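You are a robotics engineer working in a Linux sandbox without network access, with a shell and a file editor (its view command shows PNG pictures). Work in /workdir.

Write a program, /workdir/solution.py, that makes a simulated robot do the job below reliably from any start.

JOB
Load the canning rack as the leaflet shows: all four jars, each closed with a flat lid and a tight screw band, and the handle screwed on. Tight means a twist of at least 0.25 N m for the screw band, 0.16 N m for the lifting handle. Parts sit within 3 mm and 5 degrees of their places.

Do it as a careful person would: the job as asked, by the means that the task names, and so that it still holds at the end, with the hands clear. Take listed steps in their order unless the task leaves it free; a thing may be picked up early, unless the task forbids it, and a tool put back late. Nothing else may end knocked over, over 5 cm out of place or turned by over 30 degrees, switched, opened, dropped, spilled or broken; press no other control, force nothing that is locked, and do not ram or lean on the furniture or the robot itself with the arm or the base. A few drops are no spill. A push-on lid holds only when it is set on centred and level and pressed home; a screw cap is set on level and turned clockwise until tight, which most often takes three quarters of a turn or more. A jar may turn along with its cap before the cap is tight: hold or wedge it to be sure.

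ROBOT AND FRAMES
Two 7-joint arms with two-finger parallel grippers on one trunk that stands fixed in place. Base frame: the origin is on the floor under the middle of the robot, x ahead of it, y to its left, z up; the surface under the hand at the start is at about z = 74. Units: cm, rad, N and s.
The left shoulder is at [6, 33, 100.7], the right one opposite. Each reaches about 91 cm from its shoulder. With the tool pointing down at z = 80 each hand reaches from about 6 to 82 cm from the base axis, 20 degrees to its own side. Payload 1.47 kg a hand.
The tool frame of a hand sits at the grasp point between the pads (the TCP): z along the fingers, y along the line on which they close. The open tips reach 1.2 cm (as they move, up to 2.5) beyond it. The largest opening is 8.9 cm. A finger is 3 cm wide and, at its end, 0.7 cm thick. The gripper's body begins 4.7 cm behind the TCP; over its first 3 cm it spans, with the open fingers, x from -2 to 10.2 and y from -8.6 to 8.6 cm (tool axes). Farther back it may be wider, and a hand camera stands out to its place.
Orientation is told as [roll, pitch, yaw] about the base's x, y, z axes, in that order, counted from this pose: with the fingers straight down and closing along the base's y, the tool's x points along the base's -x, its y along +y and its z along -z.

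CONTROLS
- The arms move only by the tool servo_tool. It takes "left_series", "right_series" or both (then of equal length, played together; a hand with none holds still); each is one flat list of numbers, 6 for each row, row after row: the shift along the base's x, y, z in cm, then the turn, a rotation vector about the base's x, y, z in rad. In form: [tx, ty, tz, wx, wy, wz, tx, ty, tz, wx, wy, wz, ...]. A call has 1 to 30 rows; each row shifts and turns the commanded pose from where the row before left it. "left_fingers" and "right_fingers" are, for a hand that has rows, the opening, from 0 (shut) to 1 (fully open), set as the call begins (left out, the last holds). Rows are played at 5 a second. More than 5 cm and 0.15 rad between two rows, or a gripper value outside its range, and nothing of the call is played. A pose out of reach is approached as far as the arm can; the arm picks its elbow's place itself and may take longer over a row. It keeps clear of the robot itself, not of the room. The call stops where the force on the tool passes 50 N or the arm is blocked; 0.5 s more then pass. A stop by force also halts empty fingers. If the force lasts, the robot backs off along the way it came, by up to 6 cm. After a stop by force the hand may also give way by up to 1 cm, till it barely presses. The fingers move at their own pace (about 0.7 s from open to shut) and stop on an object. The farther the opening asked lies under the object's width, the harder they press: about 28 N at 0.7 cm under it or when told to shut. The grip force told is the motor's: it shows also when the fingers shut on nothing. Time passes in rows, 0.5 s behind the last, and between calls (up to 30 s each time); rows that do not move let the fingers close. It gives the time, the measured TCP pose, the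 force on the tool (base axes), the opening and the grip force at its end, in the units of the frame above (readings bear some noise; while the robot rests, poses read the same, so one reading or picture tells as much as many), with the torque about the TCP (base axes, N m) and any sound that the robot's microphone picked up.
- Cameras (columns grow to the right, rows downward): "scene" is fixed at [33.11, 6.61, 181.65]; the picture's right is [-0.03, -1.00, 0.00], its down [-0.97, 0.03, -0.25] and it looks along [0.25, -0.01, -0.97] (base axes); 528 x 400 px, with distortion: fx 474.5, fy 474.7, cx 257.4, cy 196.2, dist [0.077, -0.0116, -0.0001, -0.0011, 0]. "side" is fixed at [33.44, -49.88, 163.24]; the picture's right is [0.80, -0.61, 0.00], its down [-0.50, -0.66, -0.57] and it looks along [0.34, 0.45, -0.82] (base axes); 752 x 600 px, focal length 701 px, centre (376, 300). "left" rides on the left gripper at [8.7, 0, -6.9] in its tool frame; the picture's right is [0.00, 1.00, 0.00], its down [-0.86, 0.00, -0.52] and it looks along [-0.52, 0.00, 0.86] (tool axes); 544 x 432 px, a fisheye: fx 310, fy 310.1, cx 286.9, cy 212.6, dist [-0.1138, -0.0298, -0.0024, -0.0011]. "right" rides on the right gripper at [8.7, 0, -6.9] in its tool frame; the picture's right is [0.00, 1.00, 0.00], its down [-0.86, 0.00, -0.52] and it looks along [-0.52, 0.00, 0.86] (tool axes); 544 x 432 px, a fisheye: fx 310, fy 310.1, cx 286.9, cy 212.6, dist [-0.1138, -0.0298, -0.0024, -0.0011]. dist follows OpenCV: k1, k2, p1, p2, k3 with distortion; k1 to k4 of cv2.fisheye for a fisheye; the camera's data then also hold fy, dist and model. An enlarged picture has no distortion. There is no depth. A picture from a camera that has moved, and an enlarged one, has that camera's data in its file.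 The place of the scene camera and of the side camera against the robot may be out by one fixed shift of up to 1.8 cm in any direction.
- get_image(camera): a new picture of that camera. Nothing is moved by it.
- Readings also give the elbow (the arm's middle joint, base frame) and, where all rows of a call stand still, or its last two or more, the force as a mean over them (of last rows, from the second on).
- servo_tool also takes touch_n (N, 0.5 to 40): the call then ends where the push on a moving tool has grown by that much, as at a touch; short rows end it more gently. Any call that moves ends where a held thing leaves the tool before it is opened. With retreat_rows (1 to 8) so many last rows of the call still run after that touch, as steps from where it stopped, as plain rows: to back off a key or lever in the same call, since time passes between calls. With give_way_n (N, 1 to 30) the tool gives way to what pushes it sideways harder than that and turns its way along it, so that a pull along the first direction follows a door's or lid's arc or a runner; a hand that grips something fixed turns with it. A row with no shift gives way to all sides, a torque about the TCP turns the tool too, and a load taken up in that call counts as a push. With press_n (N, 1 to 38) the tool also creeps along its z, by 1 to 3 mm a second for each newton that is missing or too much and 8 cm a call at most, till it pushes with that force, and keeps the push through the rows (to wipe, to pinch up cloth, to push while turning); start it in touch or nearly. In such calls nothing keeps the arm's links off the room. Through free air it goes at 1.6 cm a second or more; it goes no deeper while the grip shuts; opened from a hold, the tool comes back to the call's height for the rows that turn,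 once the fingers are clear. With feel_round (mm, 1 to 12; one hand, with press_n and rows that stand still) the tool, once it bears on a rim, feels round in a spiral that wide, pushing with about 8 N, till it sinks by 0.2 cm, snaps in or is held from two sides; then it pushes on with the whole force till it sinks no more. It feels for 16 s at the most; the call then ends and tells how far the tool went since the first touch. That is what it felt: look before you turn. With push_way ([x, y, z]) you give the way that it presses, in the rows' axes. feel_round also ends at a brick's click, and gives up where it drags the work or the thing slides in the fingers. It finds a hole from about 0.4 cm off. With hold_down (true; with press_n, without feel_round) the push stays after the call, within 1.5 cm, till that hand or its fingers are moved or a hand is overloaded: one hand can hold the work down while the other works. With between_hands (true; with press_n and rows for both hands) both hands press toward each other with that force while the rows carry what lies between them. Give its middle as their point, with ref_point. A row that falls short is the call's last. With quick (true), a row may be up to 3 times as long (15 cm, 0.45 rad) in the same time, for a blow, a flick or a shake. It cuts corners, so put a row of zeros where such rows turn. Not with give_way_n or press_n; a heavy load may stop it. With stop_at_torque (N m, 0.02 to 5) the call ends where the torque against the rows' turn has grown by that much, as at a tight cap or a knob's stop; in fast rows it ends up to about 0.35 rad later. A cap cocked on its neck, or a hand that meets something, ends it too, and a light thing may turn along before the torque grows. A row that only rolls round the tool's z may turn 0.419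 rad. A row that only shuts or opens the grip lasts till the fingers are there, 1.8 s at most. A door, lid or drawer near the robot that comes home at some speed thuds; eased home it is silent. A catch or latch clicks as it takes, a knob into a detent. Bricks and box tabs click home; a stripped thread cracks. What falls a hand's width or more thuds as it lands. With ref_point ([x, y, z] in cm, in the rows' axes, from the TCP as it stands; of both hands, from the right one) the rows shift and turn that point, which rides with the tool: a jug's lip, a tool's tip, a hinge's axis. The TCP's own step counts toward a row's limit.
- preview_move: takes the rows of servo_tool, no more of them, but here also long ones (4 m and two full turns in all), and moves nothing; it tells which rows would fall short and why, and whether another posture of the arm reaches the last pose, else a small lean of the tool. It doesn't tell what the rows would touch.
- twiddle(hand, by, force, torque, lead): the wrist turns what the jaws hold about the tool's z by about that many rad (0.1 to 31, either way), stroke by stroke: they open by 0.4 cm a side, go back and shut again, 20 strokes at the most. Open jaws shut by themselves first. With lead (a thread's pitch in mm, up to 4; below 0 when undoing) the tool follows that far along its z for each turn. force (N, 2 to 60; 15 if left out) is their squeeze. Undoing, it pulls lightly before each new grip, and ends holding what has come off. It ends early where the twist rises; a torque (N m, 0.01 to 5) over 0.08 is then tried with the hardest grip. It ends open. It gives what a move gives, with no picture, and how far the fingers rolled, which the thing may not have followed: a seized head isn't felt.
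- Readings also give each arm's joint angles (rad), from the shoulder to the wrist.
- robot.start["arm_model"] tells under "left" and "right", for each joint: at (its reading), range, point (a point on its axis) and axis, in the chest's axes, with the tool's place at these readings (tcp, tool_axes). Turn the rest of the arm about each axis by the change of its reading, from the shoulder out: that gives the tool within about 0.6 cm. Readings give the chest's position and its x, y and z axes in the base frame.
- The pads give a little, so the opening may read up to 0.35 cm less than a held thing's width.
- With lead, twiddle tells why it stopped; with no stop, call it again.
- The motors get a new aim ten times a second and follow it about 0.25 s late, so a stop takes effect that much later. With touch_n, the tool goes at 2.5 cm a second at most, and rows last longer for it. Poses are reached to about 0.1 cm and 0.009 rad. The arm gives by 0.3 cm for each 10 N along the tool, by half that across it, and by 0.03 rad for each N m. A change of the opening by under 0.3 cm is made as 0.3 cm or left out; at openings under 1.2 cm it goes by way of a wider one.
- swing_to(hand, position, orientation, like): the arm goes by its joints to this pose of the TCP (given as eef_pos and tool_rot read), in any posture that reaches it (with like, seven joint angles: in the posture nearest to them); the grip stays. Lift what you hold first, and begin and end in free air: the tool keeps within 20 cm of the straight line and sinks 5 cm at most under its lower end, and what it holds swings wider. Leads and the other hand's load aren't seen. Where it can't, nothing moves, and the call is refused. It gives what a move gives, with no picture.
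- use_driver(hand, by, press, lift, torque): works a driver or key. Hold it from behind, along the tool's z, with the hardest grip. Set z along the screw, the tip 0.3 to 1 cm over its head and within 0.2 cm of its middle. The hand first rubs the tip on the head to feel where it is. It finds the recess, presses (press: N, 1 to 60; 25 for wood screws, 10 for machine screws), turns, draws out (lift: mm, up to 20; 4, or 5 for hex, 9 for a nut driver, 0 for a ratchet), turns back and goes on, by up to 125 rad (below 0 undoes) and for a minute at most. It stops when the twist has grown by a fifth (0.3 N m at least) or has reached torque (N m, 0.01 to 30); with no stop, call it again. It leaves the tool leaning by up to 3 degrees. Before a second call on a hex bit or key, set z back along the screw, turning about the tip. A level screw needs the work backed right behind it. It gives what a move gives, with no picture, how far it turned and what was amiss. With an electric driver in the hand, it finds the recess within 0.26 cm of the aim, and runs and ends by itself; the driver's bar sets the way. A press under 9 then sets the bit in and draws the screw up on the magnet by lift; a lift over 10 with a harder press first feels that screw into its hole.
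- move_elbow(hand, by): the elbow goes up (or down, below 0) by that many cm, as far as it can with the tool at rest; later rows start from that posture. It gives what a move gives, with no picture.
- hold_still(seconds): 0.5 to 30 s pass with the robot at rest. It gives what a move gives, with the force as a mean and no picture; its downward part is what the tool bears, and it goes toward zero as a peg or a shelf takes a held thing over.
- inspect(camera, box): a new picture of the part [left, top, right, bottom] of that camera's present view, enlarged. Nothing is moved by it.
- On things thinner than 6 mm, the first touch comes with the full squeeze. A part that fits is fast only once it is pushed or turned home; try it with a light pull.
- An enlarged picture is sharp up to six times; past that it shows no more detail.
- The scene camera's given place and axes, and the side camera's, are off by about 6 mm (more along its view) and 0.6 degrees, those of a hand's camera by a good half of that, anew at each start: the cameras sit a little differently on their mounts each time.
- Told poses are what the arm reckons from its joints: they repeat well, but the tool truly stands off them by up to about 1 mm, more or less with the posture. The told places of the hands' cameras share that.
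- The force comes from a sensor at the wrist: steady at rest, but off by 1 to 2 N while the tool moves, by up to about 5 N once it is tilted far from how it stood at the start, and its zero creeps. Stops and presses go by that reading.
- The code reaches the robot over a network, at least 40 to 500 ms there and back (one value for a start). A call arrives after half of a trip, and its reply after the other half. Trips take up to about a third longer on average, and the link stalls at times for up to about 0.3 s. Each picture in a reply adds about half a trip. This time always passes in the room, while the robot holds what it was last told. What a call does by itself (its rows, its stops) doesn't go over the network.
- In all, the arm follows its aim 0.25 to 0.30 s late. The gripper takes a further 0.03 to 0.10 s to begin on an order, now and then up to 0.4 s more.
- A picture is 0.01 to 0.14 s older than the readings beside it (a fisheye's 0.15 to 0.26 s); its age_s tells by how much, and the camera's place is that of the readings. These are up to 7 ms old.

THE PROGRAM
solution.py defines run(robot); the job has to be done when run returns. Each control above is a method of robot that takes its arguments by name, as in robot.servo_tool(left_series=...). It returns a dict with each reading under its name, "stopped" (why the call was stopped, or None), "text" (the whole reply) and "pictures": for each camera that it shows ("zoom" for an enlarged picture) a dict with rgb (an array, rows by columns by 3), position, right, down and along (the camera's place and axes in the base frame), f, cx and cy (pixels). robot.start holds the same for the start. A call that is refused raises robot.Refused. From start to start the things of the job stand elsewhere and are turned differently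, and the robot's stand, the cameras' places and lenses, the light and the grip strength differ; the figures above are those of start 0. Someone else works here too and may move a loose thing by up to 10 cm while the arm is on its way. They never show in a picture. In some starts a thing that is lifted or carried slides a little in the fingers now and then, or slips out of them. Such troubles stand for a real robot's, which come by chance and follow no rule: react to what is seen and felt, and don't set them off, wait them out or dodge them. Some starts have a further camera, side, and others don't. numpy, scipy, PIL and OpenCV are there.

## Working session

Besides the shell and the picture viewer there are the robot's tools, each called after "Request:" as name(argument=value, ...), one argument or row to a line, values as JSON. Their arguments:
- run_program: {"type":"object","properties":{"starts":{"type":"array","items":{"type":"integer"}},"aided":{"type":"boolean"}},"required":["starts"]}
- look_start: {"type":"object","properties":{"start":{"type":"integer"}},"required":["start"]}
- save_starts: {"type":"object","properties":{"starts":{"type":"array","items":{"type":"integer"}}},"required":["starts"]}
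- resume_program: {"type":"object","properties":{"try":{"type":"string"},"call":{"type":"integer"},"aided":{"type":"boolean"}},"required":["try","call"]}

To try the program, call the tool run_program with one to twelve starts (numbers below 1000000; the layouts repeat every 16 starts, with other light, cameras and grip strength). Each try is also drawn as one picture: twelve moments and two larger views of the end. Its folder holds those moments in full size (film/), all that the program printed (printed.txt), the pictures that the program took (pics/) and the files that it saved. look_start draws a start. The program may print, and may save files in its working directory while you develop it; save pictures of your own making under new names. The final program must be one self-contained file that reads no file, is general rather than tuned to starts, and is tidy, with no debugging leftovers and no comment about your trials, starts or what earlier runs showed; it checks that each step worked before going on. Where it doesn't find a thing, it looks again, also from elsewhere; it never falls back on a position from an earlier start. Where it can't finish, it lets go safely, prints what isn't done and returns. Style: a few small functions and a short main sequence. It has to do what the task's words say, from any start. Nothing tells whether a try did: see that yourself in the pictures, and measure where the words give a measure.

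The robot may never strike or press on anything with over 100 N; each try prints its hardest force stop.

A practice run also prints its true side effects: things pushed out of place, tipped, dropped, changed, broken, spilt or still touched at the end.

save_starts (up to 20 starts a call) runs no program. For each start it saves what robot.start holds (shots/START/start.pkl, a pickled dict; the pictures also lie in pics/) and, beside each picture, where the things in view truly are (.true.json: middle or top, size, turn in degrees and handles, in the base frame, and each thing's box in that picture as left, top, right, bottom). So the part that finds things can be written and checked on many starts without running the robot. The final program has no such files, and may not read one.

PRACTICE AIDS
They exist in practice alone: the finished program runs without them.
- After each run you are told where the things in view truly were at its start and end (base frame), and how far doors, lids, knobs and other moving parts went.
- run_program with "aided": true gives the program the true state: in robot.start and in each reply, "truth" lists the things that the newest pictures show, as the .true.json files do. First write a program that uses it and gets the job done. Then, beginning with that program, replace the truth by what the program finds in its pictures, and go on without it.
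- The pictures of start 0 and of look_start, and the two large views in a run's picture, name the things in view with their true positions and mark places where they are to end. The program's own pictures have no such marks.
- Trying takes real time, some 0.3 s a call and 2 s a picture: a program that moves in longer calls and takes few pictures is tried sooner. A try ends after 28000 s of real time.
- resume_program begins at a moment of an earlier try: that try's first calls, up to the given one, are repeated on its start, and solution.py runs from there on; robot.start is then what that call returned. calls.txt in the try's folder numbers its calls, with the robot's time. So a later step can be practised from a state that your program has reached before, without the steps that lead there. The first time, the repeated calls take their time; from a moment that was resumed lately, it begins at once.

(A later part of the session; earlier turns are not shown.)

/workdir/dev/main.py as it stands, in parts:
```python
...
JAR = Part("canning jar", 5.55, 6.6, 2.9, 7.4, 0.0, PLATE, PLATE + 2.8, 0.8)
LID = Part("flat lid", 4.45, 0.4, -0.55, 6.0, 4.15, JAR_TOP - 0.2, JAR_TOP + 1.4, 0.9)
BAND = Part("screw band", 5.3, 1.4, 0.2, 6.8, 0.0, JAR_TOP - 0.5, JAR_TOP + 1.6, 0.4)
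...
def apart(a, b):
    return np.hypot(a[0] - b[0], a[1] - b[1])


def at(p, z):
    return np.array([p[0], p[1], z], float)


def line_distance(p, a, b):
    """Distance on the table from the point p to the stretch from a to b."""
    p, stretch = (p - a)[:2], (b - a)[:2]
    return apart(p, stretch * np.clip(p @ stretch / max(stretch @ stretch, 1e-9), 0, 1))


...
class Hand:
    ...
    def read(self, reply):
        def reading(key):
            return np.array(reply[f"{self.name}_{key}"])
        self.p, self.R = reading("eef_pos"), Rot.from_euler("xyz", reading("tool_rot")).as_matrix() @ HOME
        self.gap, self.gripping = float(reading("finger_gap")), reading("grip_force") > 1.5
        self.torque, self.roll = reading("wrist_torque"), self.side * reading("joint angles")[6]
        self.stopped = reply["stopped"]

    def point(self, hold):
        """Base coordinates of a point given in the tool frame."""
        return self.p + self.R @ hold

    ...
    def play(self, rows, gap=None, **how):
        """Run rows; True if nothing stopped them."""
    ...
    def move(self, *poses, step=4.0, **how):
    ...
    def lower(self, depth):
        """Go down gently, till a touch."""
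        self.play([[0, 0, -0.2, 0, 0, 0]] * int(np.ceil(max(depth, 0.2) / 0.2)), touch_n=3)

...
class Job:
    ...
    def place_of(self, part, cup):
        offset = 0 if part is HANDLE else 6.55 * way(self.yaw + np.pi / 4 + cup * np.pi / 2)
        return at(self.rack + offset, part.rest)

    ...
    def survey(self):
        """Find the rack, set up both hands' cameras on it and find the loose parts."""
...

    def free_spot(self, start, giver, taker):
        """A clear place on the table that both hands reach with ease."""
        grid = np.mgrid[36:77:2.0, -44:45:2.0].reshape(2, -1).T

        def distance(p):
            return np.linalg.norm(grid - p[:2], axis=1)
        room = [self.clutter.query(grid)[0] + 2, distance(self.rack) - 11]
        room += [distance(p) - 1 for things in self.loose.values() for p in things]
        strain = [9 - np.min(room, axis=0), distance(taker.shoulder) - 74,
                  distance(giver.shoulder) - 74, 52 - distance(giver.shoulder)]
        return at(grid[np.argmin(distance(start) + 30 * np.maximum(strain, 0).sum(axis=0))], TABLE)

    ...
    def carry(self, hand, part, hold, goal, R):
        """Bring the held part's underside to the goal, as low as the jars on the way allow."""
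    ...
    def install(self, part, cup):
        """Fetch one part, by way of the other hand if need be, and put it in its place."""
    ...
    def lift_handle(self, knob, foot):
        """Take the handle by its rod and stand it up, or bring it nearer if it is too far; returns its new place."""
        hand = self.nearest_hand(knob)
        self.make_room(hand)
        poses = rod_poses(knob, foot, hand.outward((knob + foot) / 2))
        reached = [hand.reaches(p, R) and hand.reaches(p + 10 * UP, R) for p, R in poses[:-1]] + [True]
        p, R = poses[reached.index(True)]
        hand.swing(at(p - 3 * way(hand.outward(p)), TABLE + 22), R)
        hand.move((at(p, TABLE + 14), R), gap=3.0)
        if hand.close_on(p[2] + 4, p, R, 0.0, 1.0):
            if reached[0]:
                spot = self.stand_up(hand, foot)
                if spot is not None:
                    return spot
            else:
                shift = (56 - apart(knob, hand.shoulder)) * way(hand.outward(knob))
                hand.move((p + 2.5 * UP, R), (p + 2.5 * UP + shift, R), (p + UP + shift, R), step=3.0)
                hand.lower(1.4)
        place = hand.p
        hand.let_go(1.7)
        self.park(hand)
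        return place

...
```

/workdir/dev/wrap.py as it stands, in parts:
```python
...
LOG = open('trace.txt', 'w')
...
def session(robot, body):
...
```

View /workdir/v/a.png

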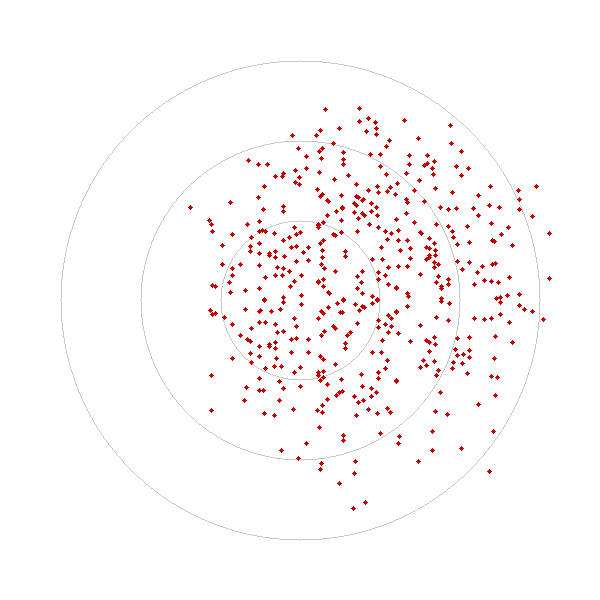

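```bash
cd /workdir && sed -i 's/6\.55 \* way/6.63 * way/' dev/main.py && sed -i 's/6\.55/6.63/' dev/summ.py && for s in 58 38 37; do awk '/^>> .* stand_handle/{f=1} /= .* stand_handle/{f=0} f' runs/030_start$s/trace.txt | grep -vE "pic" | cut -c1-150 | sed -E 's/ F \[.*T \[[^]]*\]//' | head -34; done
```

```text
>> 330 stand_handle  
      . 331 servo l [] [57.37 21.74 99.06] [-0.01  0.45  2.92] 6.88 0.0 
      . 332 swing l [] [ 41.98  47.98 106.  ] [ 0.    0.45 -2.85] 6.92 0.1 
  = 333 search  HANDLE  -> [[ 67.02 -19.1   75.6 ] [ 66.8  -15.46  74.  ]] 
      . 334 servo r ['right_fingers'] [ 62.36 -20.19  96.97] [ 0.    0.45 -2.92] 8.87 0.0 
  = 335 find   HANDLE [ 67.02 -19.1   74.  ] -> None 
>> 335 lift_handle  [ 70.74 -13.65  75.6 ] [ 64.35 -23.57  75.6 ]
      . 336 swing r [] [ 63.84 -20.44  96.05] [ 0.    0.   -2.14] 8.87 0.1 
      . 337 servo r ['right_fingers'] [ 66.64 -19.96  87.95] [-0.   -0.01 -2.14] 2.96 0.1 
      . 338 servo r [] [ 66.77 -19.84  80.79] [ 0.    0.01 -2.14] 2.96 0.0 
      . 339 servo r ['touch_n'] [ 66.77 -19.83  76.78] [ 0.   -0.   -2.15] 2.96 0.0 
      . 340 servo r ['right_fingers'] [ 66.77 -19.84  76.78] [ 0.    0.   -2.15] 0.97 27.5 
      . 341 servo r [] [ 55.61 -23.19  77.81] [ 0.   -0.   -2.15] 0.97 28.0 
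      . 342 servo r ['touch_n'] [ 55.67 -23.17  76.78] [ 0.    0.   -2.15] 0.97 27.7 stopped in row 7 (right 
      . 343 servo r ['right_fingers'] [ 55.66 -23.17  79.77] [ 0.    0.   -2.15] 2.96 0.2 
      . 344 servo r [] [ 49.77 -24.38  99.01] [-0.   -0.   -2.15] 2.96 0.1 
      . 345 swing r [] [ 41.98 -48.   106.03] [-0.    0.45  2.84] 2.96 0.1 
  = 345 lift_handle  [ 70.74 -13.65  75.6 ] [ 64.35 -23.57  75.6 ] -> [ 55.67 -23.17  76.78] 
      . 346 servo r ['right_fingers'] [ 50.93 -24.01  96.98] [ 0.01  0.45 -2.94] 8.87 0.0 
  = 347 find   HANDLE [ 55.67 -23.17  74.  ] -> None 
>> 347 lift_handle  [ 60.29 -17.45  75.6 ] [ 53.9  -27.37  75.6 ]
      . 348 swing r [] [ 55.48 -21.07  96.05] [ 0.   -0.45 -2.14] 8.87 0.0 
      . 349 servo r ['right_fingers'] [ 58.49 -20.41  87.91] [-0.   -0.45 -2.14] 2.96 0.1 
      . 350 servo r [] [ 58.32 -20.37  81.23] [-0.   -0.45 -2.14] 2.96 0.0 
      . 351 servo r ['touch_n'] [ 58.39 -20.36  77.21] [-0.   -0.45 -2.14] 2.96 0.0 
      . 352 servo r ['right_fingers'] [ 58.4  -20.35  77.24] [-0.   -0.45 -2.14] 1.01 28.2 
  = 352 free_spot  [ 58.4  -20.35  77.24] right left -> [ 56. -18.  74.] 
      . 353 servo r [] [ 54.49 -18.38  84.66] [ 0.    1.15 -2.85] 1.01 28.1 
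      . 354 servo r ['touch_n'] [ 54.54 -18.37  82.31] [ 0.    1.15 -2.85] 1.01 28.6 stopped in row 14 (right ha
      . 355 servo r ['right_fingers'] [ 54.55 -18.36  82.31] [ 0.    1.15 -2.85] 5.47 0.1 
      . 356 servo r [] [ 47.84 -20.38  93.98] [ 0.01  0.45 -2.85] 5.47 0.0 
  = 356 stand_up  right [ 53.9  -27.37  75.6 ] -> [ 56. -18.  74.] 
  = 356 lift_handle  [ 60.29 -17.45  75.6 ] [ 53.9  -27.37  75.6 ] -> [ 56. -18.  74.] 
      . 357 servo r ['right_fingers'] [ 51.37 -19.39  96.99] [-0.01  0.45 -2.85] 8.87 0.1 
>> 352 stand_handle  
      . 353 servo l [] [53.67 12.71 98.95] [0.   0.45 2.74] 6.63 0.2 
      . 354 swing l [] [ 41.97  47.94 105.98] [-0.    0.45 -2.84] 6.63 0.0 
  = 355 search  HANDLE  -> [[ 79.19 -41.59  75.6 ] [ 80.72 -41.92  74.  ]] 
      . 356 servo r ['right_fingers'] [ 74.4  -41.07  96.94] [0.   0.45 3.02] 8.89 0.0 
  = 357 find   HANDLE [ 79.19 -41.59  74.  ] -> None 
>> 357 lift_handle  [ 85.32 -42.44  75.6 ] [ 73.64 -40.78  75.6 ]
      . 358 swing r [] [ 74.93 -40.99  96.03] [-0.    0.15  3.  ] 8.89 0.0 
      . 359 servo r ['right_fingers'] [ 77.68 -41.4   87.91] [-0.    0.14  3.  ] 2.96 0.0 
      . 360 servo r [] [ 77.8  -41.36  81.06] [-0.    0.15  3.  ] 2.96 0.1 
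      . 361 servo r ['touch_n'] [ 77.82 -41.39  77.02] [-0.    0.15  3.  ] 2.96 0.0 
      . 362 servo r ['right_fingers'] [ 77.82 -41.39  77.02] [-0.    0.15  3.  ] 0.97 27.8 
      . 363 servo r [] [ 54.11 -38.57  78.01] [-0.    0.15  3.  ] 0.97 27.8 
      . 364 servo r ['touch_n'] [ 54.16 -38.58  76.99] [-0.    0.15  3.  ] 0.97 28.3 stopped in row 7 (right 
      . 365 servo r ['right_fingers'] [ 54.04 -38.57  80.  ] [-0.    0.15  3.  ] 2.96 0.1 
      . 366 servo r [] [ 54.06 -38.56  99.05] [-0.    0.15  3.  ] 2.96 0.2 
      . 367 swing r [] [ 42.07 -47.94 106.03] [0.   0.45 2.84] 2.96 0.2 
  = 367 lift_handle  [ 85.32 -42.44  75.6 ] [ 73.64 -40.78  75.6 ] -> [ 54.16 -38.58  76.99] 
      . 368 servo r ['right_fingers'] [ 49.27 -38.1   96.95] [-0.01  0.45  3.02] 8.89 0.1 
  = 369 find   HANDLE [ 54.16 -38.58  74.  ] -> None 
>> 369 lift_handle  [ 61.36 -40.28  75.6 ] [ 49.68 -38.62  75.6 ]
      . 370 swing r [] [ 54.94 -39.46  96.03] [ 0.   -0.45  3.  ] 8.89 0.1 
      . 371 servo r ['right_fingers'] [ 57.92 -39.8   87.95] [-0.01 -0.45  3.  ] 3.0 0.1 
      . 372 servo r [] [ 57.87 -39.78  81.16] [ 0.   -0.45  2.99] 3.0 0.1 
      . 373 servo r ['touch_n'] [ 57.95 -39.77  77.33] [ 0.   -0.45  3.  ] 3.0 0.1 
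      . 374 servo r ['right_fingers'] [ 57.95 -39.75  77.35] [ 0.   -0.45  3.  ] 1.01 28.1 
  = 374 free_spot  [ 57.95 -39.75  77.35] right left -> [ 62. -14.  74.] 
      . 375 servo r [] [ 60.46 -14.51  84.82] [ 0.    1.15 -2.81] 1.01 27.7 
      . 376 servo r ['touch_n'] [ 60.47 -14.53  82.57] [ 0.    1.15 -2.81] 1.01 27.5 stopped in row 14 (right
      . 377 servo r ['right_fingers'] [ 60.46 -14.53  82.58] [ 0.    1.15 -2.81] 5.54 0.1 
      . 378 servo r [] [ 53.81 -16.81  94.03] [-0.    0.45 -2.82] 5.54 0.0 
  = 378 stand_up  right [ 49.68 -38.62  75.6 ] -> [ 62. -14.  74.] 
  = 378 lift_handle  [ 61.36 -40.28  75.6 ] [ 49.68 -38.62  75.6 ] -> [ 62. -14.  74.] 
      . 379 servo r ['right_fingers'] [ 57.47 -15.52  96.96] [ 0.    0.45 -2.82] 8.89 0.0 
>> 520 stand_handle  
      . 521 servo r [] [56.38 -6.4  99.04] [-0.    0.45 -2.66] 6.66 0.1 
      . 522 swing r [] [ 41.97 -47.93 106.05] [0.   0.45 2.84] 6.66 0.1 
  = 523 search  HANDLE  -> [[ 80.92 -45.86  75.6 ] [ 75.24 -34.36  74.  ]] 
      . 524 servo r ['right_fingers'] [ 76.2  -45.05  96.89] [0.   0.45 2.97] 8.9 0.1 
  = 525 find   HANDLE [ 80.92 -45.86  74.  ] -> None 
>> 525 lift_handle  [ 79.75 -39.77  75.6 ] [ 81.95 -51.36  75.6 ]
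      . 526 swing r [] [ 77.06 -43.55  96.  ] [-0.28  0.1   1.74] 8.9 0.1 
      . 527 servo r ['right_fingers'] [ 80.06 -44.04  87.92] [-0.28  0.1   1.75] 2.94 0.1 
      . 528 servo r [] [ 80.04 -43.98  81.54] [-0.28  0.1   1.75] 2.94 0.2 
      . 529 servo r ['touch_n'] [ 80.04 -43.97  77.45] [-0.28  0.1   1.75] 2.94 0.0 
      . 530 servo r ['right_fingers'] [ 80.05 -43.96  77.43] [-0.28  0.1   1.75] 0.99 28.1 
      . 531 servo r [] [ 65.74 -42.66  79.98] [-0.29  0.1   1.74] 0.0 22.6 stopped in row 7 (right hand): the
   !! 531 servo_tool stopped in row 7 (right hand): the held thing left the tool; the commanded pose is now the measured one
      . 532 servo r ['touch_n'] [ 65.77 -42.64  78.57] [-0.29  0.1   1.74] 0.0 22.6 
      . 533 servo r ['right_fingers'] [ 65.66 -42.65  81.54] [-0.29  0.1   1.74] 3.01 0.0 
      . 534 servo r [] [ 59.84 -41.64  99.06] [-0.29  0.1   1.74] 3.01 0.0 
      . 535 swing r [] [ 41.99 -47.99 105.95] [0.   0.45 2.85] 3.01 0.0 
  = 535 lift_handle  [ 79.75 -39.77  75.6 ] [ 81.95 -51.36  75.6 ] -> [ 65.77 -42.64  78.57] 
      . 536 servo r ['right_fingers'] [ 61.07 -41.83  97.04] [-0.01  0.45  2.97] 8.9 0.1 
  = 537 find   HANDLE [ 65.77 -42.64  74.  ] -> None 
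>> 537 lift_handle  [ 71.53 -39.75  75.6 ] [ 73.03 -51.45  75.6 ]
      . 538 swing r [] [ 69.02 -42.72  96.  ] [-0.   -0.45 -1.44] 8.9 0.0 
      . 539 servo r ['right_fingers'] [ 71.94 -43.24  87.95] [ 0.   -0.45 -1.45] 2.94 0.1 
      . 540 servo r [] [ 71.96 -43.19  81.23] [ 0.   -0.45 -1.45] 2.94 0.0 
      . 541 servo r ['touch_n'] [ 72.   -43.17  77.18] [ 0.   -0.45 -1.44] 2.94 0.0 
      . 542 servo r ['right_fingers'] [ 72.   -43.17  77.2 ] [ 0.   -0.45 -1.44] 0.96 28.2 
  = 542 free_spot  [ 72.   -43.17  77.2 ] right right -> [ 70. -44.  74.] 
      . 543 servo r [] [ 63.06 -42.42  90.96] [0.01 0.48 2.98] 0.96 28.1 
      . 544 servo r [] [ 68.52 -43.72  84.89] [0.   1.15 2.97] 0.96 28.2 
      . 545 servo r ['touch_n'] [ 68.55 -43.72  82.18] [0.   1.15 2.97] 0.96 27.9 stopped in row 16 (right ha
      . 546 servo r ['right_fingers'] [ 68.54 -43.72  82.17] [0.   1.15 2.97] 5.5 0.1 
      . 547 servo r [] [ 61.61 -42.54  94.08] [0.   0.45 2.97] 5.5 0.1 
  = 547 stand_up  right [ 73.03 -51.45  75.6 ] -> [ 70. -44.  74.] 
```

```bash
cd /workdir && python3 - <<'E'
s=open('dev/main.py').read()
s=s.replace('''    def free_spot(self, start, giver, taker):
        """A clear place on the table that both hands reach with ease."""''','''    def free_spot(self, start, giver, taker, reach=74):
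        """A clear place on the table within that reach of both hands."""''')
s=s.replace('''        strain = [9 - np.min(room, axis=0), distance(taker.shoulder) - 74,
                  distance(giver.shoulder) - 74, 52 - distance(giver.shoulder)]''','''        strain = [9 - np.min(room, axis=0), distance(taker.shoulder) - reach,
                  distance(giver.shoulder) - reach, 52 - distance(giver.shoulder)]''')
old=s[s.index('                shift = (56 - apart(knob'):s.index('        place = hand.p\n')]
new='''                spot = self.free_spot(p, hand, hand, 57)
                z = p[2] + (9 if line_distance(self.rack, p, spot) < 18 else 4)
                if hand.move((at(p, z), R), (at(spot, z), R), (at(spot, p[2] + 1), R), step=3.0):
                    hand.lower(1.4)
'''
s=s.replace(old,new)
open('dev/main.py','w').write(s)
E
cat > dev/inject.py <<'E'

import random
def body(job):
    rnd = random.Random(int(abs(job.hands[0].p[0]) * 100)); done = set(); carry = Job.carry; now = [None]
    def slipping(self, hand, part, hold, goal, R):
        if part is JAR or now[0] in done: return carry(self, hand, part, hold, goal, R)
        done.add(now[0]); move = hand.move
        def cut(*poses, **how):
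            f = rnd.uniform(0.0, 0.55); a, b = poses[0][0], poses[1][0]; q = a + f * (b - a); d = (b - a) / np.linalg.norm(b - a)
            move(poses[0], (q, poses[0][1]), step=3.0)
            hand.play([[*d * 1.5, 0, 0, 0]] * 2, gap=part.width + 1.0)
            print('>> DROP', part.name, hand.point(hold), file=LOG); hand.stopped = 'dropped'
        hand.move = cut
        try: return carry(self, hand, part, hold, goal, R)
        finally: del hand.move
    Job.carry = slipping
    job.survey()
    jars = np.mean(job.loose[JAR], axis=0)
    cups = sorted(range(4), key=lambda cup: -apart(job.place_of(JAR, cup), jars))
    for part in JAR, LID, BAND:
        for cup in cups:
            now[0] = part.name, cup
            job.install(part, cup)
def run(robot): session(robot, body)
E
cat dev/main.py dev/wrap.py dev/inject.py > solution.py
```

```text
(no output)
```

Request:
run_program(
  starts=[0,5,8,10,13,14],
  aided=true,
)

```text
start 0: the program ran to its end; ended at 291 s after 167 calls; force stops 0; side effects: none; picture: runs/031_start0/film.png
truly, at the start (base frame, cm): canning rack middle [69.5, 8.1, 75.4], turned 105.0 degrees; canning jar middle [70.3, 33.3, 77.3], turned -16.0 degrees; flat lid middle [52.0, 17.0, 76.2], turned -90.0 degrees; canning jar middle [66.4, 25.3, 77.3], turned -177.0 degrees; flat lid middle [52.0, 9.0, 76.2], turned -90.0 degrees; canning jar middle [79.8, 46.5, 77.3], turned 151.0 degrees; flat lid middle [52.0, 1.0, 76.2], turned -90.0 degrees; canning jar middle [86.8, 34.0, 77.3], turned 166.0 degrees; flat lid middle [52.0, -7.0, 76.2], turned -90.0 degrees; screw band middle [61.1, -14.5, 74.7], turned -176.0 degrees; screw band middle [80.7, -21.1, 74.7], turned -177.0 degrees; screw band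 middle [42.1, -3.6, 74.7], turned 98.0 degrees; screw band middle [51.7, -17.6, 74.7], turned 9.0 degrees; lifting handle middle [63.0, -36.6, 75.7], turned 157.0 degrees; lid stand middle [52.0, 5.0, 75.0], turned -90.0 degrees
truly, at the end (base frame, cm): 
FAILED 164 Trouble('a flat lid could not be put in its place')

start 5: the program ran to its end; ended at 394 s after 253 calls; force stops 0; side effects: none; picture: runs/031_start5/film.png
truly, at the start (base frame, cm): canning rack middle [70.4, -6.7, 75.4], turned -2.0 degrees; canning jar middle [60.3, 16.3, 77.3], turned 67.0 degrees; flat lid middle [49.9, 6.7, 76.2], turned -90.0 degrees; canning jar middle [65.0, 29.3, 77.3], turned 100.0 degrees; flat lid middle [50.0, -1.3, 76.2], turned -90.0 degrees; canning jar middle [39.3, -5.8, 77.3], turned 139.0 degrees; flat lid middle [50.0, -9.3, 76.2], turned -90.0 degrees; canning jar middle [75.1, 17.2, 77.3], turned -9.0 degrees; flat lid middle [50.0, -17.3, 76.2], turned -90.0 degrees; screw band middle [55.8, -36.1, 74.7], turned 65.0 degrees; screw band middle [66.3, -31.4, 74.7], turned -62.0 degrees; screw band middle [79.4, -28.9, 74.7], turned 76.0 degrees; screw band middle [55.2, -27.1, 74.7], turned 150.0 degrees; lifting handle middle [80.4, -44.7, 75.7], turned 102.0 degrees; lid stand middle [50.0, -5.3, 75.0], turned -90.0 degrees
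truly, at the end (base frame, cm): canning rack middle [70.9, -6.5, 75.4], turned -5.0 degrees; canning jar middle [75.9, -2.3, 78.2], turned 46.0 degrees; flat lid middle [60.0, 1.4, 74.4], turned -65.0 degrees; canning jar middle [66.7, -1.5, 78.2], turned 78.0 degrees; flat lid middle [65.9, -10.9, 81.5], turned 71.0 degrees; canning jar middle [65.8, -10.9, 78.2], turned 117.0 degrees; flat lid middle [57.9, -11.0, 74.5], turned -38.0 degrees; canning jar middle [75.2, -11.5, 78.2], turned -31.0 degrees; flat lid middle [75.1, -11.5, 81.5], turned -94.0 degrees; screw band middle [55.8, -36.1, 74.7], turned 65.0 degrees; screw band middle [66.3, -31.4, 74.7], turned -62.0 degrees; screw band middle [79.4, -28.9, 74.7], turned 76.0 degrees; screw band middle [55.2, -27.5, 74.7], turned 150.0 degrees; lifting handle middle [80.4, -44.7, 75.7], turned 102.0 degrees
FAILED 250 Trouble('a flat lid could not be put in its place')

start 8: the program ran to its end; ended at 359 s after 172 calls; force stops 0; side effects: none; picture: runs/031_start8/film.png
truly, at the start (base frame, cm): canning rack middle [69.6, -6.1, 75.4], turned -82.0 degrees; canning jar middle [65.8, 10.8, 77.3], turned 148.0 degrees; flat lid middle [52.5, -2.7, 76.2], turned -92.0 degrees; canning jar middle [56.1, 23.0, 77.3], turned -11.0 degrees; flat lid middle [52.2, -10.7, 76.2], turned -92.0 degrees; canning jar middle [86.2, 20.6, 77.3], turned -97.0 degrees; flat lid middle [51.9, -18.7, 76.2], turned -92.0 degrees; canning jar middle [76.0, 18.3, 77.3], turned -29.0 degrees; flat lid middle [51.6, -26.7, 76.2], turned -92.0 degrees; screw band middle [76.4, -23.5, 74.7], turned 144.0 degrees; screw band middle [87.1, -41.2, 74.7], turned 59.0 degrees; screw band middle [42.6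, -8.0, 74.7], turned 75.0 degrees; screw band middle [59.0, -35.3, 74.7], turned 86.0 degrees; lifting handle middle [67.7, -27.8, 75.7], turned -104.0 degrees; lid stand middle [52.0, -14.7, 75.0], turned -92.0 degrees
truly, at the end (base frame, cm): canning rack middle [69.8, -6.0, 75.4], turned -84.0 degrees; canning jar middle [65.7, -11.3, 78.2], turned 131.0 degrees; flat lid middle [52.9, -3.2, 76.2], turned -92.0 degrees; canning jar middle [64.7, -2.0, 78.2], turned -32.0 degrees; flat lid middle [57.3, -11.3, 74.4], turned -120.0 degrees; canning jar middle [74.0, -1.0, 78.2], turned -114.0 degrees; flat lid middle [52.2, -19.3, 76.2], turned -93.0 degrees; canning jar middle [74.9, -10.2, 78.2], turned -51.0 degrees; flat lid middle [51.9, -27.3, 76.2], turned -93.0 degrees; screw band middle [76.4, -23.5, 74.7], turned 144.0 degrees; screw band middle [87.1, -41.2, 74.7], turned 59.0 degrees; screw band middle [42.6, -8.0, 74.7], turned 75.0 degrees; screw band middle [59.0, -35.3, 74.7], turned 86.0 degrees; lifting handle middle [67.7, -27.8, 75.7], turned -104.0 degrees
FAILED 169 Trouble('a flat lid could not be put in its place')

start 10: the program ran to its end; ended at 463 s after 247 calls; force stops 0; side effects: none; picture: runs/031_start10/film.png
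truly, at the start (base frame, cm): canning rack middle [69.5, 13.6, 75.4], turned 157.0 degrees; canning jar middle [42.9, 20.3, 77.3], turned 97.0 degrees; flat lid middle [51.6, 21.7, 76.2], turned -91.0 degrees; canning jar middle [74.3, 32.1, 77.3], turned 110.0 degrees; flat lid middle [51.4, 13.7, 76.2], turned -91.0 degrees; canning jar middle [60.4, 32.0, 77.3], turned 83.0 degrees; flat lid middle [51.3, 5.7, 76.2], turned -91.0 degrees; canning jar middle [82.9, 37.9, 77.3], turned 20.0 degrees; flat lid middle [51.1, -2.2, 76.2], turned -91.0 degrees; screw band middle [81.8, -32.5, 74.7], turned 28.0 degrees; screw band middle [52.9, -13.1, 74.7], turned -4.0 degrees; screw band middle [68.9, -37.2, 74.7], turned 100.0 degrees; screw band middle [56.8, -33.8, 74.7], turned -83.0 degrees; lifting handle middle [67.8, -17.9, 75.7], turned 59.0 degrees; lid stand middle [51.4, 9.7, 75.0], turned -91.0 degrees
truly, at the end (base frame, cm): canning rack middle [69.7, 13.6, 75.4], turned 157.0 degrees; canning jar middle [67.2, 19.7, 78.2], turned 105.0 degrees; flat lid middle [63.6, 11.2, 81.5], turned -8.0 degrees; canning jar middle [72.3, 7.6, 78.2], turned 90.0 degrees; flat lid middle [72.3, 7.6, 81.5], turned -76.0 degrees; canning jar middle [63.7, 11.1, 78.2], turned 64.0 degrees; flat lid middle [58.3, 7.3, 74.2], turned -85.0 degrees; canning jar middle [75.8, 16.1, 78.2], turned 3.0 degrees; flat lid middle [75.9, 16.1, 81.5], turned -69.0 degrees; screw band middle [81.8, -32.5, 74.7], turned 28.0 degrees; screw band middle [52.9, -13.1, 74.7], turned -4.0 degrees; screw band middle [68.9, -37.2, 74.7], turned 100.0 degrees; screw band middle [56.8, -33.8, 74.7], turned -83.0 degrees; lifting handle middle [67.8, -17.9, 75.7], turned 59.0 degrees
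FAILED 244 Trouble('no flat lid was found')

start 13: the program ran to its end; ended at 449 s after 218 calls; force stops 0; side effects: none; picture: runs/031_start13/film.png
truly, at the start (base frame, cm): canning rack middle [74.3, -11.8, 75.4], turned 72.0 degrees; canning jar middle [59.9, 27.7, 77.3], turned -69.0 degrees; flat lid middle [57.2, 2.3, 76.2], turned -90.0 degrees; canning jar middle [70.7, 19.5, 77.3], turned 40.0 degrees; flat lid middle [57.3, -5.7, 76.2], turned -90.0 degrees; canning jar middle [80.3, 13.0, 77.3], turned -13.0 degrees; flat lid middle [57.3, -13.7, 76.2], turned -90.0 degrees; canning jar middle [44.9, 8.5, 77.3], turned 59.0 degrees; flat lid middle [57.3, -21.7, 76.2], turned -90.0 degrees; screw band middle [50.0, -16.0, 74.7], turned 95.0 degrees; screw band middle [75.9, -36.3, 74.7], turned 23.0 degrees; screw band middle [61.9, -50.0, 74.7], turned -151.0 degrees; screw band middle [87.7, -36.0, 74.7], turned 77.0 degrees; lifting handle middle [54.1, -36.7, 75.7], turned -76.0 degrees; lid stand middle [57.3, -9.7, 75.0], turned -90.0 degrees
truly, at the end (base frame, cm): canning rack middle [74.3, -11.7, 75.4], turned 71.0 degrees; canning jar middle [71.5, -5.8, 78.2], turned -94.0 degrees; flat lid middle [80.2, -8.9, 81.5], turned -121.0 degrees; canning jar middle [80.2, -8.9, 78.2], turned 18.0 degrees; flat lid middle [68.4, -14.6, 81.5], turned -115.0 degrees; canning jar middle [77.2, -17.6, 78.2], turned -39.0 degrees; flat lid middle [62.7, -16.2, 74.2], turned -87.0 degrees; canning jar middle [68.5, -14.6, 78.2], turned 26.0 degrees; flat lid middle [77.2, -17.6, 81.5], turned -112.0 degrees; screw band middle [50.0, -16.0, 74.7], turned 95.0 degrees; screw band middle [75.9, -36.3, 74.7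], turned 23.0 degrees; screw band middle [61.9, -50.0, 74.7], turned -151.0 degrees; screw band middle [87.7, -36.0, 74.7], turned 77.0 degrees; lifting handle middle [54.1, -36.7, 75.7], turned -76.0 degrees
FAILED 215 Trouble('a flat lid could not be put in its place')

start 14: the program ran to its end; ended at 295 s after 176 calls; force stops 3, the hardest at 50 N; side effects: none; picture: runs/031_start14/film.png
truly, at the start (base frame, cm): canning rack middle [67.3, 3.4, 75.4], turned -88.0 degrees; canning jar middle [80.1, 25.0, 77.3], turned -8.0 degrees; flat lid middle [43.9, 20.4, 76.2], turned -73.0 degrees; canning jar middle [61.6, 20.5, 77.3], turned -173.0 degrees; flat lid middle [46.2, 12.8, 76.2], turned -73.0 degrees; canning jar middle [71.4, 23.5, 77.3], turned 103.0 degrees; flat lid middle [48.5, 5.1, 76.2], turned -73.0 degrees; canning jar middle [68.8, 36.1, 77.3], turned 70.0 degrees; flat lid middle [50.8, -2.6, 76.2], turned -73.0 degrees; screw band middle [49.3, -29.1, 74.7], turned 52.0 degrees; screw band middle [77.6, -12.3, 74.7], turned 68.0 degrees; screw band middle [84.2, -23.2, 74.7], turned 118.0 degrees; screw band middle [61.7, -27.6, 74.7], turned 160.0 degrees; lifting handle middle [64.8, -17.8, 75.7], turned -170.0 degrees; lid stand middle [47.4, 8.9, 75.0], turned -73.0 degrees
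truly, at the end (base frame, cm): canning rack middle [67.5, 3.3, 75.4], turned -89.0 degrees; canning jar middle [72.4, -1.4, 78.2], turned -16.0 degrees; flat lid middle [48.3, 20.2, 76.2], turned -71.0 degrees; canning jar middle [63.0, -1.5, 78.2], turned 167.0 degrees; flat lid middle [50.6, 12.7, 76.2], turned -71.0 degrees; canning jar middle [62.7, 7.8, 78.2], turned 77.0 degrees; flat lid middle [52.9, 5.3, 76.2], turned -71.0 degrees; canning jar middle [72.1, 7.9, 78.2], turned 47.0 degrees; flat lid middle [58.1, -5.2, 74.8], turned -78.0 degrees; screw band middle [49.3, -29.1, 74.7], turned 52.0 degrees; screw band middle [77.6, -12.3, 74.7], turned 68.0 degrees; screw band middle [84.2, -23.2, 74.7], turned 118.0 degrees; screw band middle [61.7, -27.6, 74.7], turned 160.0 degrees; lifting handle middle [64.8, -17.8, 75.7], turned -170.0 degrees
FAILED 173 Trouble('a flat lid could not be put in its place')
```

```bash
cd /workdir && for s in 0 8 13; do echo "=== $s"; awk '/DROP/{n++} n>=1' runs/031_start$s/trace.txt | grep -E "DROP|= .* (find|grip|search|place|seat) |touch_n|!!|fingers.*\] [0-9.]+ [1-9][0-9]*\.[0-9] " | sed -E 's/ T \[[^]]*\]//; s/^ +//' | cut -c1-140 | head -34; done
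```

```text
=== 0
>> DROP flat lid [56.42  2.76 83.13]
= 79 seat  left LID 2 [-0.87 -0.    2.  ] 0.450 -> False 
= 82 find   LID [66.52  2.41 81.3 ] -> None 
= 84 find   LID [66.56  2.43 81.3 ] -> None 
= 84 place  left LID 2 [-0.87 -0.    2.  ] 0.450 -> False 
= 87 search  LID  -> [[57.93 -0.93 76.  ] [51.56 17.12 76.  ] [51.49  9.16 76.  ] [51.4  -6.85 76.  ]] 
= 89 find   LID [57.93 -0.93 76.  ] -> [58.69 -1.24 74.  ] err [-0.01 -0.04 -0.  ]
. 91 servo l ['touch_n'] [58.69 -1.25 76.95] [-0.01  0.45  2.56] F [ 0.2 -0.1 -0.2] 6.05 0.2 
!! 92 servo_tool stopped in row 1 (left hand): the held thing left the tool; the commanded pose is now the measured one
= 93 grip  left LID [58.69 -1.24 74.  ] -0.579 0.450 -> False 
= 95 find   LID [58.69 -1.24 74.  ] -> [58.79 -1.42 74.  ] err [-0.11 -0.02 -0.  ]
. 97 servo l ['touch_n'] [58.73 -1.43 76.92] [0.   0.45 2.57] F [ 0.2  0.3 -0.1] 6.0 0.2 
. 98 servo l ['left_fingers'] [58.72 -1.44 76.97] [0.   0.45 2.56] F [ 0.3 -0.6  1. ] 4.15 1.4 
= 99 grip  left LID [58.79 -1.42 74.  ] -0.576 0.450 -> False 
= 101 find   LID [58.79 -1.42 74.  ] -> [58.83 -1.4  74.  ] 
. 103 servo l ['touch_n'] [58.8  -1.35 76.98] [-0.    0.45  2.57] F [-0.2  0.   0.3] 6.08 0.0 
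= 105 grip  left LID [58.83 -1.4  74.  ] -0.578 0.450 -> False 
= 107 find   LID [58.83 -1.4  74.  ] -> [58.98 -1.26 74.  ] 
. 109 servo l ['touch_n'] [58.85 -1.27 76.95] [-0.01  0.45  2.56] F [ 0.  -0.2  0. ] 6.08 0.2 
= 111 grip  left LID [58.98 -1.26 74.  ] -0.577 0.450 -> False 
= 113 find   LID [58.98 -1.26 74.  ] -> [59.05 -1.24 74.  ] 
. 115 servo l ['touch_n'] [58.95 -1.23 76.9 ] [0.   0.45 2.57] F [ 0.  -0.1  0. ] 6.08 0.2 
!! 116 servo_tool stopped in row 1 (left hand): the held thing left the tool; the commanded pose is now the measured one
= 117 grip  left LID [59.05 -1.24 74.  ] -0.574 0.450 -> False 
= 119 find   LID [59.05 -1.24 74.  ] -> [59.13 -1.44 74.  ] err [-0.07 -0.04 -0.  ]
. 121 servo l ['touch_n'] [59.13 -1.43 76.88] [-0.01  0.45  2.57] F [ 0.1 -0.1  0.2] 6.0 0.1 
= 123 grip  left LID [59.13 -1.44 74.  ] -0.573 0.450 -> False 
= 125 find   LID [59.13 -1.44 74.  ] -> [59.33 -1.09 74.  ] err [-0.07 -0.09 -0.  ]
. 127 servo l ['touch_n'] [59.35 -1.1  76.97] [-0.    0.45  2.56] F [-0.1 -0.1  0.2] 6.0 0.0 
!! 128 servo_tool stopped in row 1 (left hand): the held thing left the tool; the commanded pose is now the measured one
= 129 grip  left LID [59.33 -1.09 74.  ] -0.575 0.450 -> False 
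= 131 find   LID [59.33 -1.09 74.  ] -> [59.49 -1.17 74.  ] err [-0.01 -0.07 -0.  ]
. 133 servo l ['touch_n'] [59.36 -1.17 76.89] [0.   0.45 2.57] F [-0.1 -0.1  0. ] 6.05 0.1 
. 134 servo l ['left_fingers'] [59.36 -1.12 76.96] [0.   0.45 2.57] F [-0.1  0.   0.7] 4.25 1.5 
=== 8
>> DROP flat lid [ 59.11 -12.92  83.07]
= 83 seat  right LID 2 [-0.98  0.    2.07] 0.450 -> False 
= 86 find   LID [ 65.78 -11.2   81.3 ] -> None 
= 88 find   LID [ 65.81 -11.21  81.3 ] -> None 
= 88 place  right LID 2 [-0.98  0.    2.07] 0.450 -> False 
= 91 search  LID  -> [[ 51.68 -26.76  76.  ] [52.21 -2.55 76.  ] [ 51.45 -18.86  76.  ] [ 55.49 -11.74  76.  ]] 
= 93 find   LID [ 55.49 -11.74  76.  ] -> [ 55.91 -11.97  76.  ] err [ 0.31 -0.07  1.6 ]
. 95 servo r ['touch_n'] [ 55.9  -11.98  78.25] [ 0.    0.45 -2.74] F [0.2 0.5 0.3] 6.09 0.1 
= 97 grip  right LID [ 55.91 -11.97  76.  ] 0.405 0.450 -> False 
= 99 find   LID [ 55.91 -11.97  76.  ] -> [ 55.94 -11.85  76.  ] err [0.34 0.05 1.6 ]
. 101 servo r ['touch_n'] [ 55.88 -11.89  78.23] [ 0.    0.45 -2.74] F [0.5 0.5 0.5] 6.09 0.0 
= 103 grip  right LID [ 55.94 -11.85  76.  ] 0.399 0.450 -> False 
= 105 find   LID [ 55.94 -11.85  76.  ] -> [ 55.94 -11.88  76.  ] err [0.34 0.02 1.6 ]
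. 107 servo r ['touch_n'] [ 55.92 -11.91  78.2 ] [ 0.    0.45 -2.74] F [0.3 0.3 0.6] 6.09 0.0 
= 109 grip  right LID [ 55.94 -11.88  76.  ] 0.400 0.450 -> False 
= 111 find   LID [ 55.94 -11.88  76.  ] -> [ 55.96 -11.91  76.  ] err [ 0.36 -0.01  1.6 ]
. 113 servo r ['touch_n'] [ 55.96 -11.92  78.25] [ 0.    0.45 -2.74] F [0.3 0.2 0.5] 6.09 0.1 
= 115 grip  right LID [ 55.96 -11.91  76.  ] 0.400 0.450 -> False 
= 117 find   LID [ 55.96 -11.91  76.  ] -> [ 55.93 -11.84  76.  ] err [0.33 0.06 1.6 ]
. 119 servo r ['touch_n'] [ 55.87 -11.88  78.27] [ 0.    0.45 -2.74] F [0.3 0.7 0.6] 6.09 0.0 
= 121 grip  right LID [ 55.93 -11.84  76.  ] 0.399 0.450 -> False 
= 123 find   LID [ 55.93 -11.84  76.  ] -> [ 55.89 -11.73  76.  ] err [0.29 0.17 1.6 ]
. 125 servo r ['touch_n'] [ 55.83 -11.77  78.22] [ 0.    0.45 -2.74] F [0.7 0.3 0.7] 6.09 0.1 
= 127 grip  right LID [ 55.89 -11.73  76.  ] 0.401 0.450 -> False 
= 129 find   LID [ 55.89 -11.73  76.  ] -> [ 55.8  -11.72  76.  ] err [0.2  0.18 1.6 ]
. 131 servo r ['touch_n'] [ 55.72 -11.74  78.21] [ 0.    0.45 -2.74] F [0.1 0.4 0.7] 6.09 0.2 
= 133 grip  right LID [ 55.8  -11.72  76.  ] 0.403 0.450 -> False 
= 135 find   LID [ 55.8  -11.72  76.  ] -> [ 55.95 -11.87  76.  ] err [0.35 0.03 1.6 ]
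. 137 servo r ['touch_n'] [ 55.94 -11.91  78.22] [ 0.    0.45 -2.74] F [0.4 0.5 0.5] 6.09 0.1 
= 139 grip  right LID [ 55.95 -11.87  76.  ] 0.404 0.450 -> False 
= 141 find   LID [ 55.95 -11.87  76.  ] -> [ 55.96 -11.94  76.  ] err [ 0.36 -0.04  1.6 ]
. 143 servo r ['touch_n'] [ 55.83 -12.02  78.25] [-0.    0.45 -2.75] F [0.2 0.5 0.4] 6.09 0.0 
= 145 grip  right LID [ 55.96 -11.94  76.  ] 0.400 0.450 -> False 
= 147 find   LID [ 55.96 -11.94  76.  ] -> [ 55.96 -11.87  76.  ] err [0.36 0.03 1.6 ]
=== 13
>> DROP flat lid [ 60.43 -21.21  83.09]
= 82 seat  right LID 3 [-0.86  0.    2.11] 0.450 -> False 
= 85 find   LID [ 77.27 -17.69  81.3 ] -> None 
= 87 find   LID [ 77.25 -17.7   81.3 ] -> None 
= 87 place  right LID 3 [-0.86  0.    2.11] 0.450 -> False 
= 90 search  LID  -> [[56.86 -5.57 76.  ] [56.89  2.49 76.  ] [ 56.9  -13.57  76.  ] [ 57.45 -21.64  76.  ]] 
= 92 find   LID [ 57.45 -21.64  76.  ] -> [ 57.81 -22.03  76.  ] err [-0.09 -0.33  0.  ]
. 94 servo r ['touch_n'] [ 57.75 -22.06  78.22] [ 0.    0.45 -2.42] F [0.  0.2 0.3] 6.08 0.0 
. 95 servo r ['right_fingers'] [ 57.76 -22.07  78.25] [ 0.    0.45 -2.42] F [0.3 0.2 0.7] 4.45 18.5 
= 95 grip  right LID [ 57.81 -22.03  76.  ] 0.717 0.450 -> True 
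= 97 find   JAR [ 77.26 -17.7   74.9 ] -> [ 77.18 -17.65  74.9 ] err [-0.02 -0.05 -0.  ]
. 99 servo r ['touch_n'] [ 76.83 -17.68  84.  ] [ 0.    0.45 -2.93] F [-0.4  0.2  1. ] 4.45 18.4 stopped in row 8 (right hand): the force on
= 99 seat  right LID 3 [-0.71  0.09  2.16] 0.450 -> True 
= 102 find   LID [ 77.26 -17.71  81.3 ] -> [ 77.24 -17.62  81.3 ] err [ 0.04 -0.02 -0.  ]
= 102 place  right LID 3 [-0.71  0.09  2.16] 0.450 -> True 
= 104 find   LID [ 56.9  -13.57  76.  ] -> [ 57.39 -13.79  76.  ] err [ 0.09 -0.09 -0.  ]
. 106 servo r ['touch_n'] [ 57.28 -13.84  78.23] [ 0.    0.45 -2.53] F [ 0.1 -0.1  0.7] 6.04 0.0 
. 107 servo r ['right_fingers'] [ 57.27 -13.84  78.25] [ 0.    0.45 -2.53] F [ 0.1 -0.1  0.9] 4.45 17.9 
= 107 grip  right LID [ 57.39 -13.79  76.  ] 0.615 0.450 -> True 
!! 109 servo_tool heard: thud
>> DROP flat lid [ 62.5  -16.07  83.08]
= 109 seat  right LID 2 [-0.86  0.    2.08] 0.450 -> False 
= 112 find   LID [ 68.43 -14.63  81.3 ] -> None 
= 114 find   LID [ 68.45 -14.64  81.3 ] -> None 
= 114 place  right LID 2 [-0.86  0.    2.08] 0.450 -> False 
= 117 search  LID  -> [[56.8   2.49 76.  ] [57.31 -5.61 76.  ] [ 62.36 -16.2   76.  ]] 
= 119 find   LID [ 62.36 -16.2   76.  ] -> [ 50.42 -16.05  74.  ] err [-12.28   0.15   0.  ]
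= 121 find   LID [57.31 -5.61 76.  ] -> [57.4  -5.72 76.  ] err [ 0.1  -0.02  0.  ]
. 123 servo r ['touch_n'] [57.38 -5.78 78.32] [-0.    0.45 -2.4 ] F [0.2 0.3 1. ] 6.04 0.1 
. 124 servo r ['right_fingers'] [57.38 -5.79 78.35] [-0.    0.45 -2.4 ] F [0.  0.1 1. ] 4.49 18.0 
= 124 grip  right LID [57.4  -5.72 76.  ] 0.740 0.450 -> True 
= 126 find   JAR [ 68.47 -14.65  74.9 ] -> [ 68.51 -14.71  74.9 ] err [ 0.01 -0.11  0.  ]
. 128 servo r ['touch_n'] [ 68.53 -14.65  84.2 ] [-0.01  0.45 -2.86] F [0.4 0.3 1.1] 4.49 17.7 stopped in row 8 (right hand): the force on t
= 128 seat  right LID 2 [-1.02  0.05  2.12] 0.450 -> True 
```

```bash
cd /workdir && ls runs | sed 's/_start.*//' | uniq -c | tr '\n' ' '; echo; grep -l "left the tool" runs/*/calls.txt runs/*/trace.txt runs/*/printed.txt 2>/dev/null | grep -v 031_ | tr '\n' ' '; echo; head -5 runs/030_start37/calls.txt | cut -c1-200; for d in runs/027_* runs/028_* runs/030_*; do echo -n "${d#runs/} "; awk '/^>> .* install  LID/{f=1} /^>> .* install  BAND/{f=0} f' $d/trace.txt | grep -E "fingers.* 4\.[3-5][0-9]* [0-9.]+ $" | awk '{printf "%s ", $NF}'; echo; done | paste - - | column -t -s$'\t'
```

```text
      1 002       1 003       1 004       1 005       1 006       1 007       1 008       1 009       1 010       1 011       1 012       1 013       1 014       1 015       1 016       1 017       1 018       1 019       1 020       4 021       4 022      12 023       1 024       1 025       1 026       4 027      12 028       1 029      12 030       6 031 
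runs/027_start3/trace.txt runs/028_start12/trace.txt runs/028_start23/trace.txt runs/030_start37/trace.txt runs/006_start0/printed.txt runs/013_start0/printed.txt runs/023_start19/printed.txt runs/023_start28/printed.txt runs/025_start19/printed.txt 
1 3.4 s swing_to
2 6.7 s swing_to
3 6.8 s get_image
4 10.9 s servo_tool
5 10.9 s get_imagebash: column: command not found
```

```bash
cd /workdir && for d in runs/028_* runs/030_*; do echo -n "${d#runs/} "; python3 - $d <<'E'
import sys,re,numpy as np
T=open(sys.argv[1]+'/trace.txt').read().split('\n'); out=[]
for l in T:
    m=re.match(r'  = (\d+) held_place  (\w+) \[(.*?)\] -> \[(.*?)\] err \[(.*?)\]',l)
    if m:
        a,b,e=(np.array(m.group(k).split(),float) for k in (3,4,5)); t=b-e-a
        if np.linalg.norm(t)>0.3: out.append(f'{m.group(2)}@{m.group(1)}:{np.hypot(*t[:2]):.2f},{t[2]:.2f}')
    if 'left the tool' in l and '!!' in l: out.append('LEFT@'+l.split()[1])
print(*out)
E
done
```

```text
028_start11 
028_start12 LEFT@56
028_start13 
028_start14 
028_start15 
028_start19 
028_start2 
028_start23 LEFT@28
028_start3 
028_start7 
028_start8 LID@118:0.26,-0.36
028_start9 
030_start32 
030_start33 
030_start35 
030_start36 
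030_start37 LEFT@531
030_start38 
030_start40 
030_start42 
030_start44 JAR@56:0.16,-0.39 LID@95:0.10,-0.51
030_start46 
030_start49 LID@83:0.35,0.00 BAND@137:0.36,0.00
030_start58 
```

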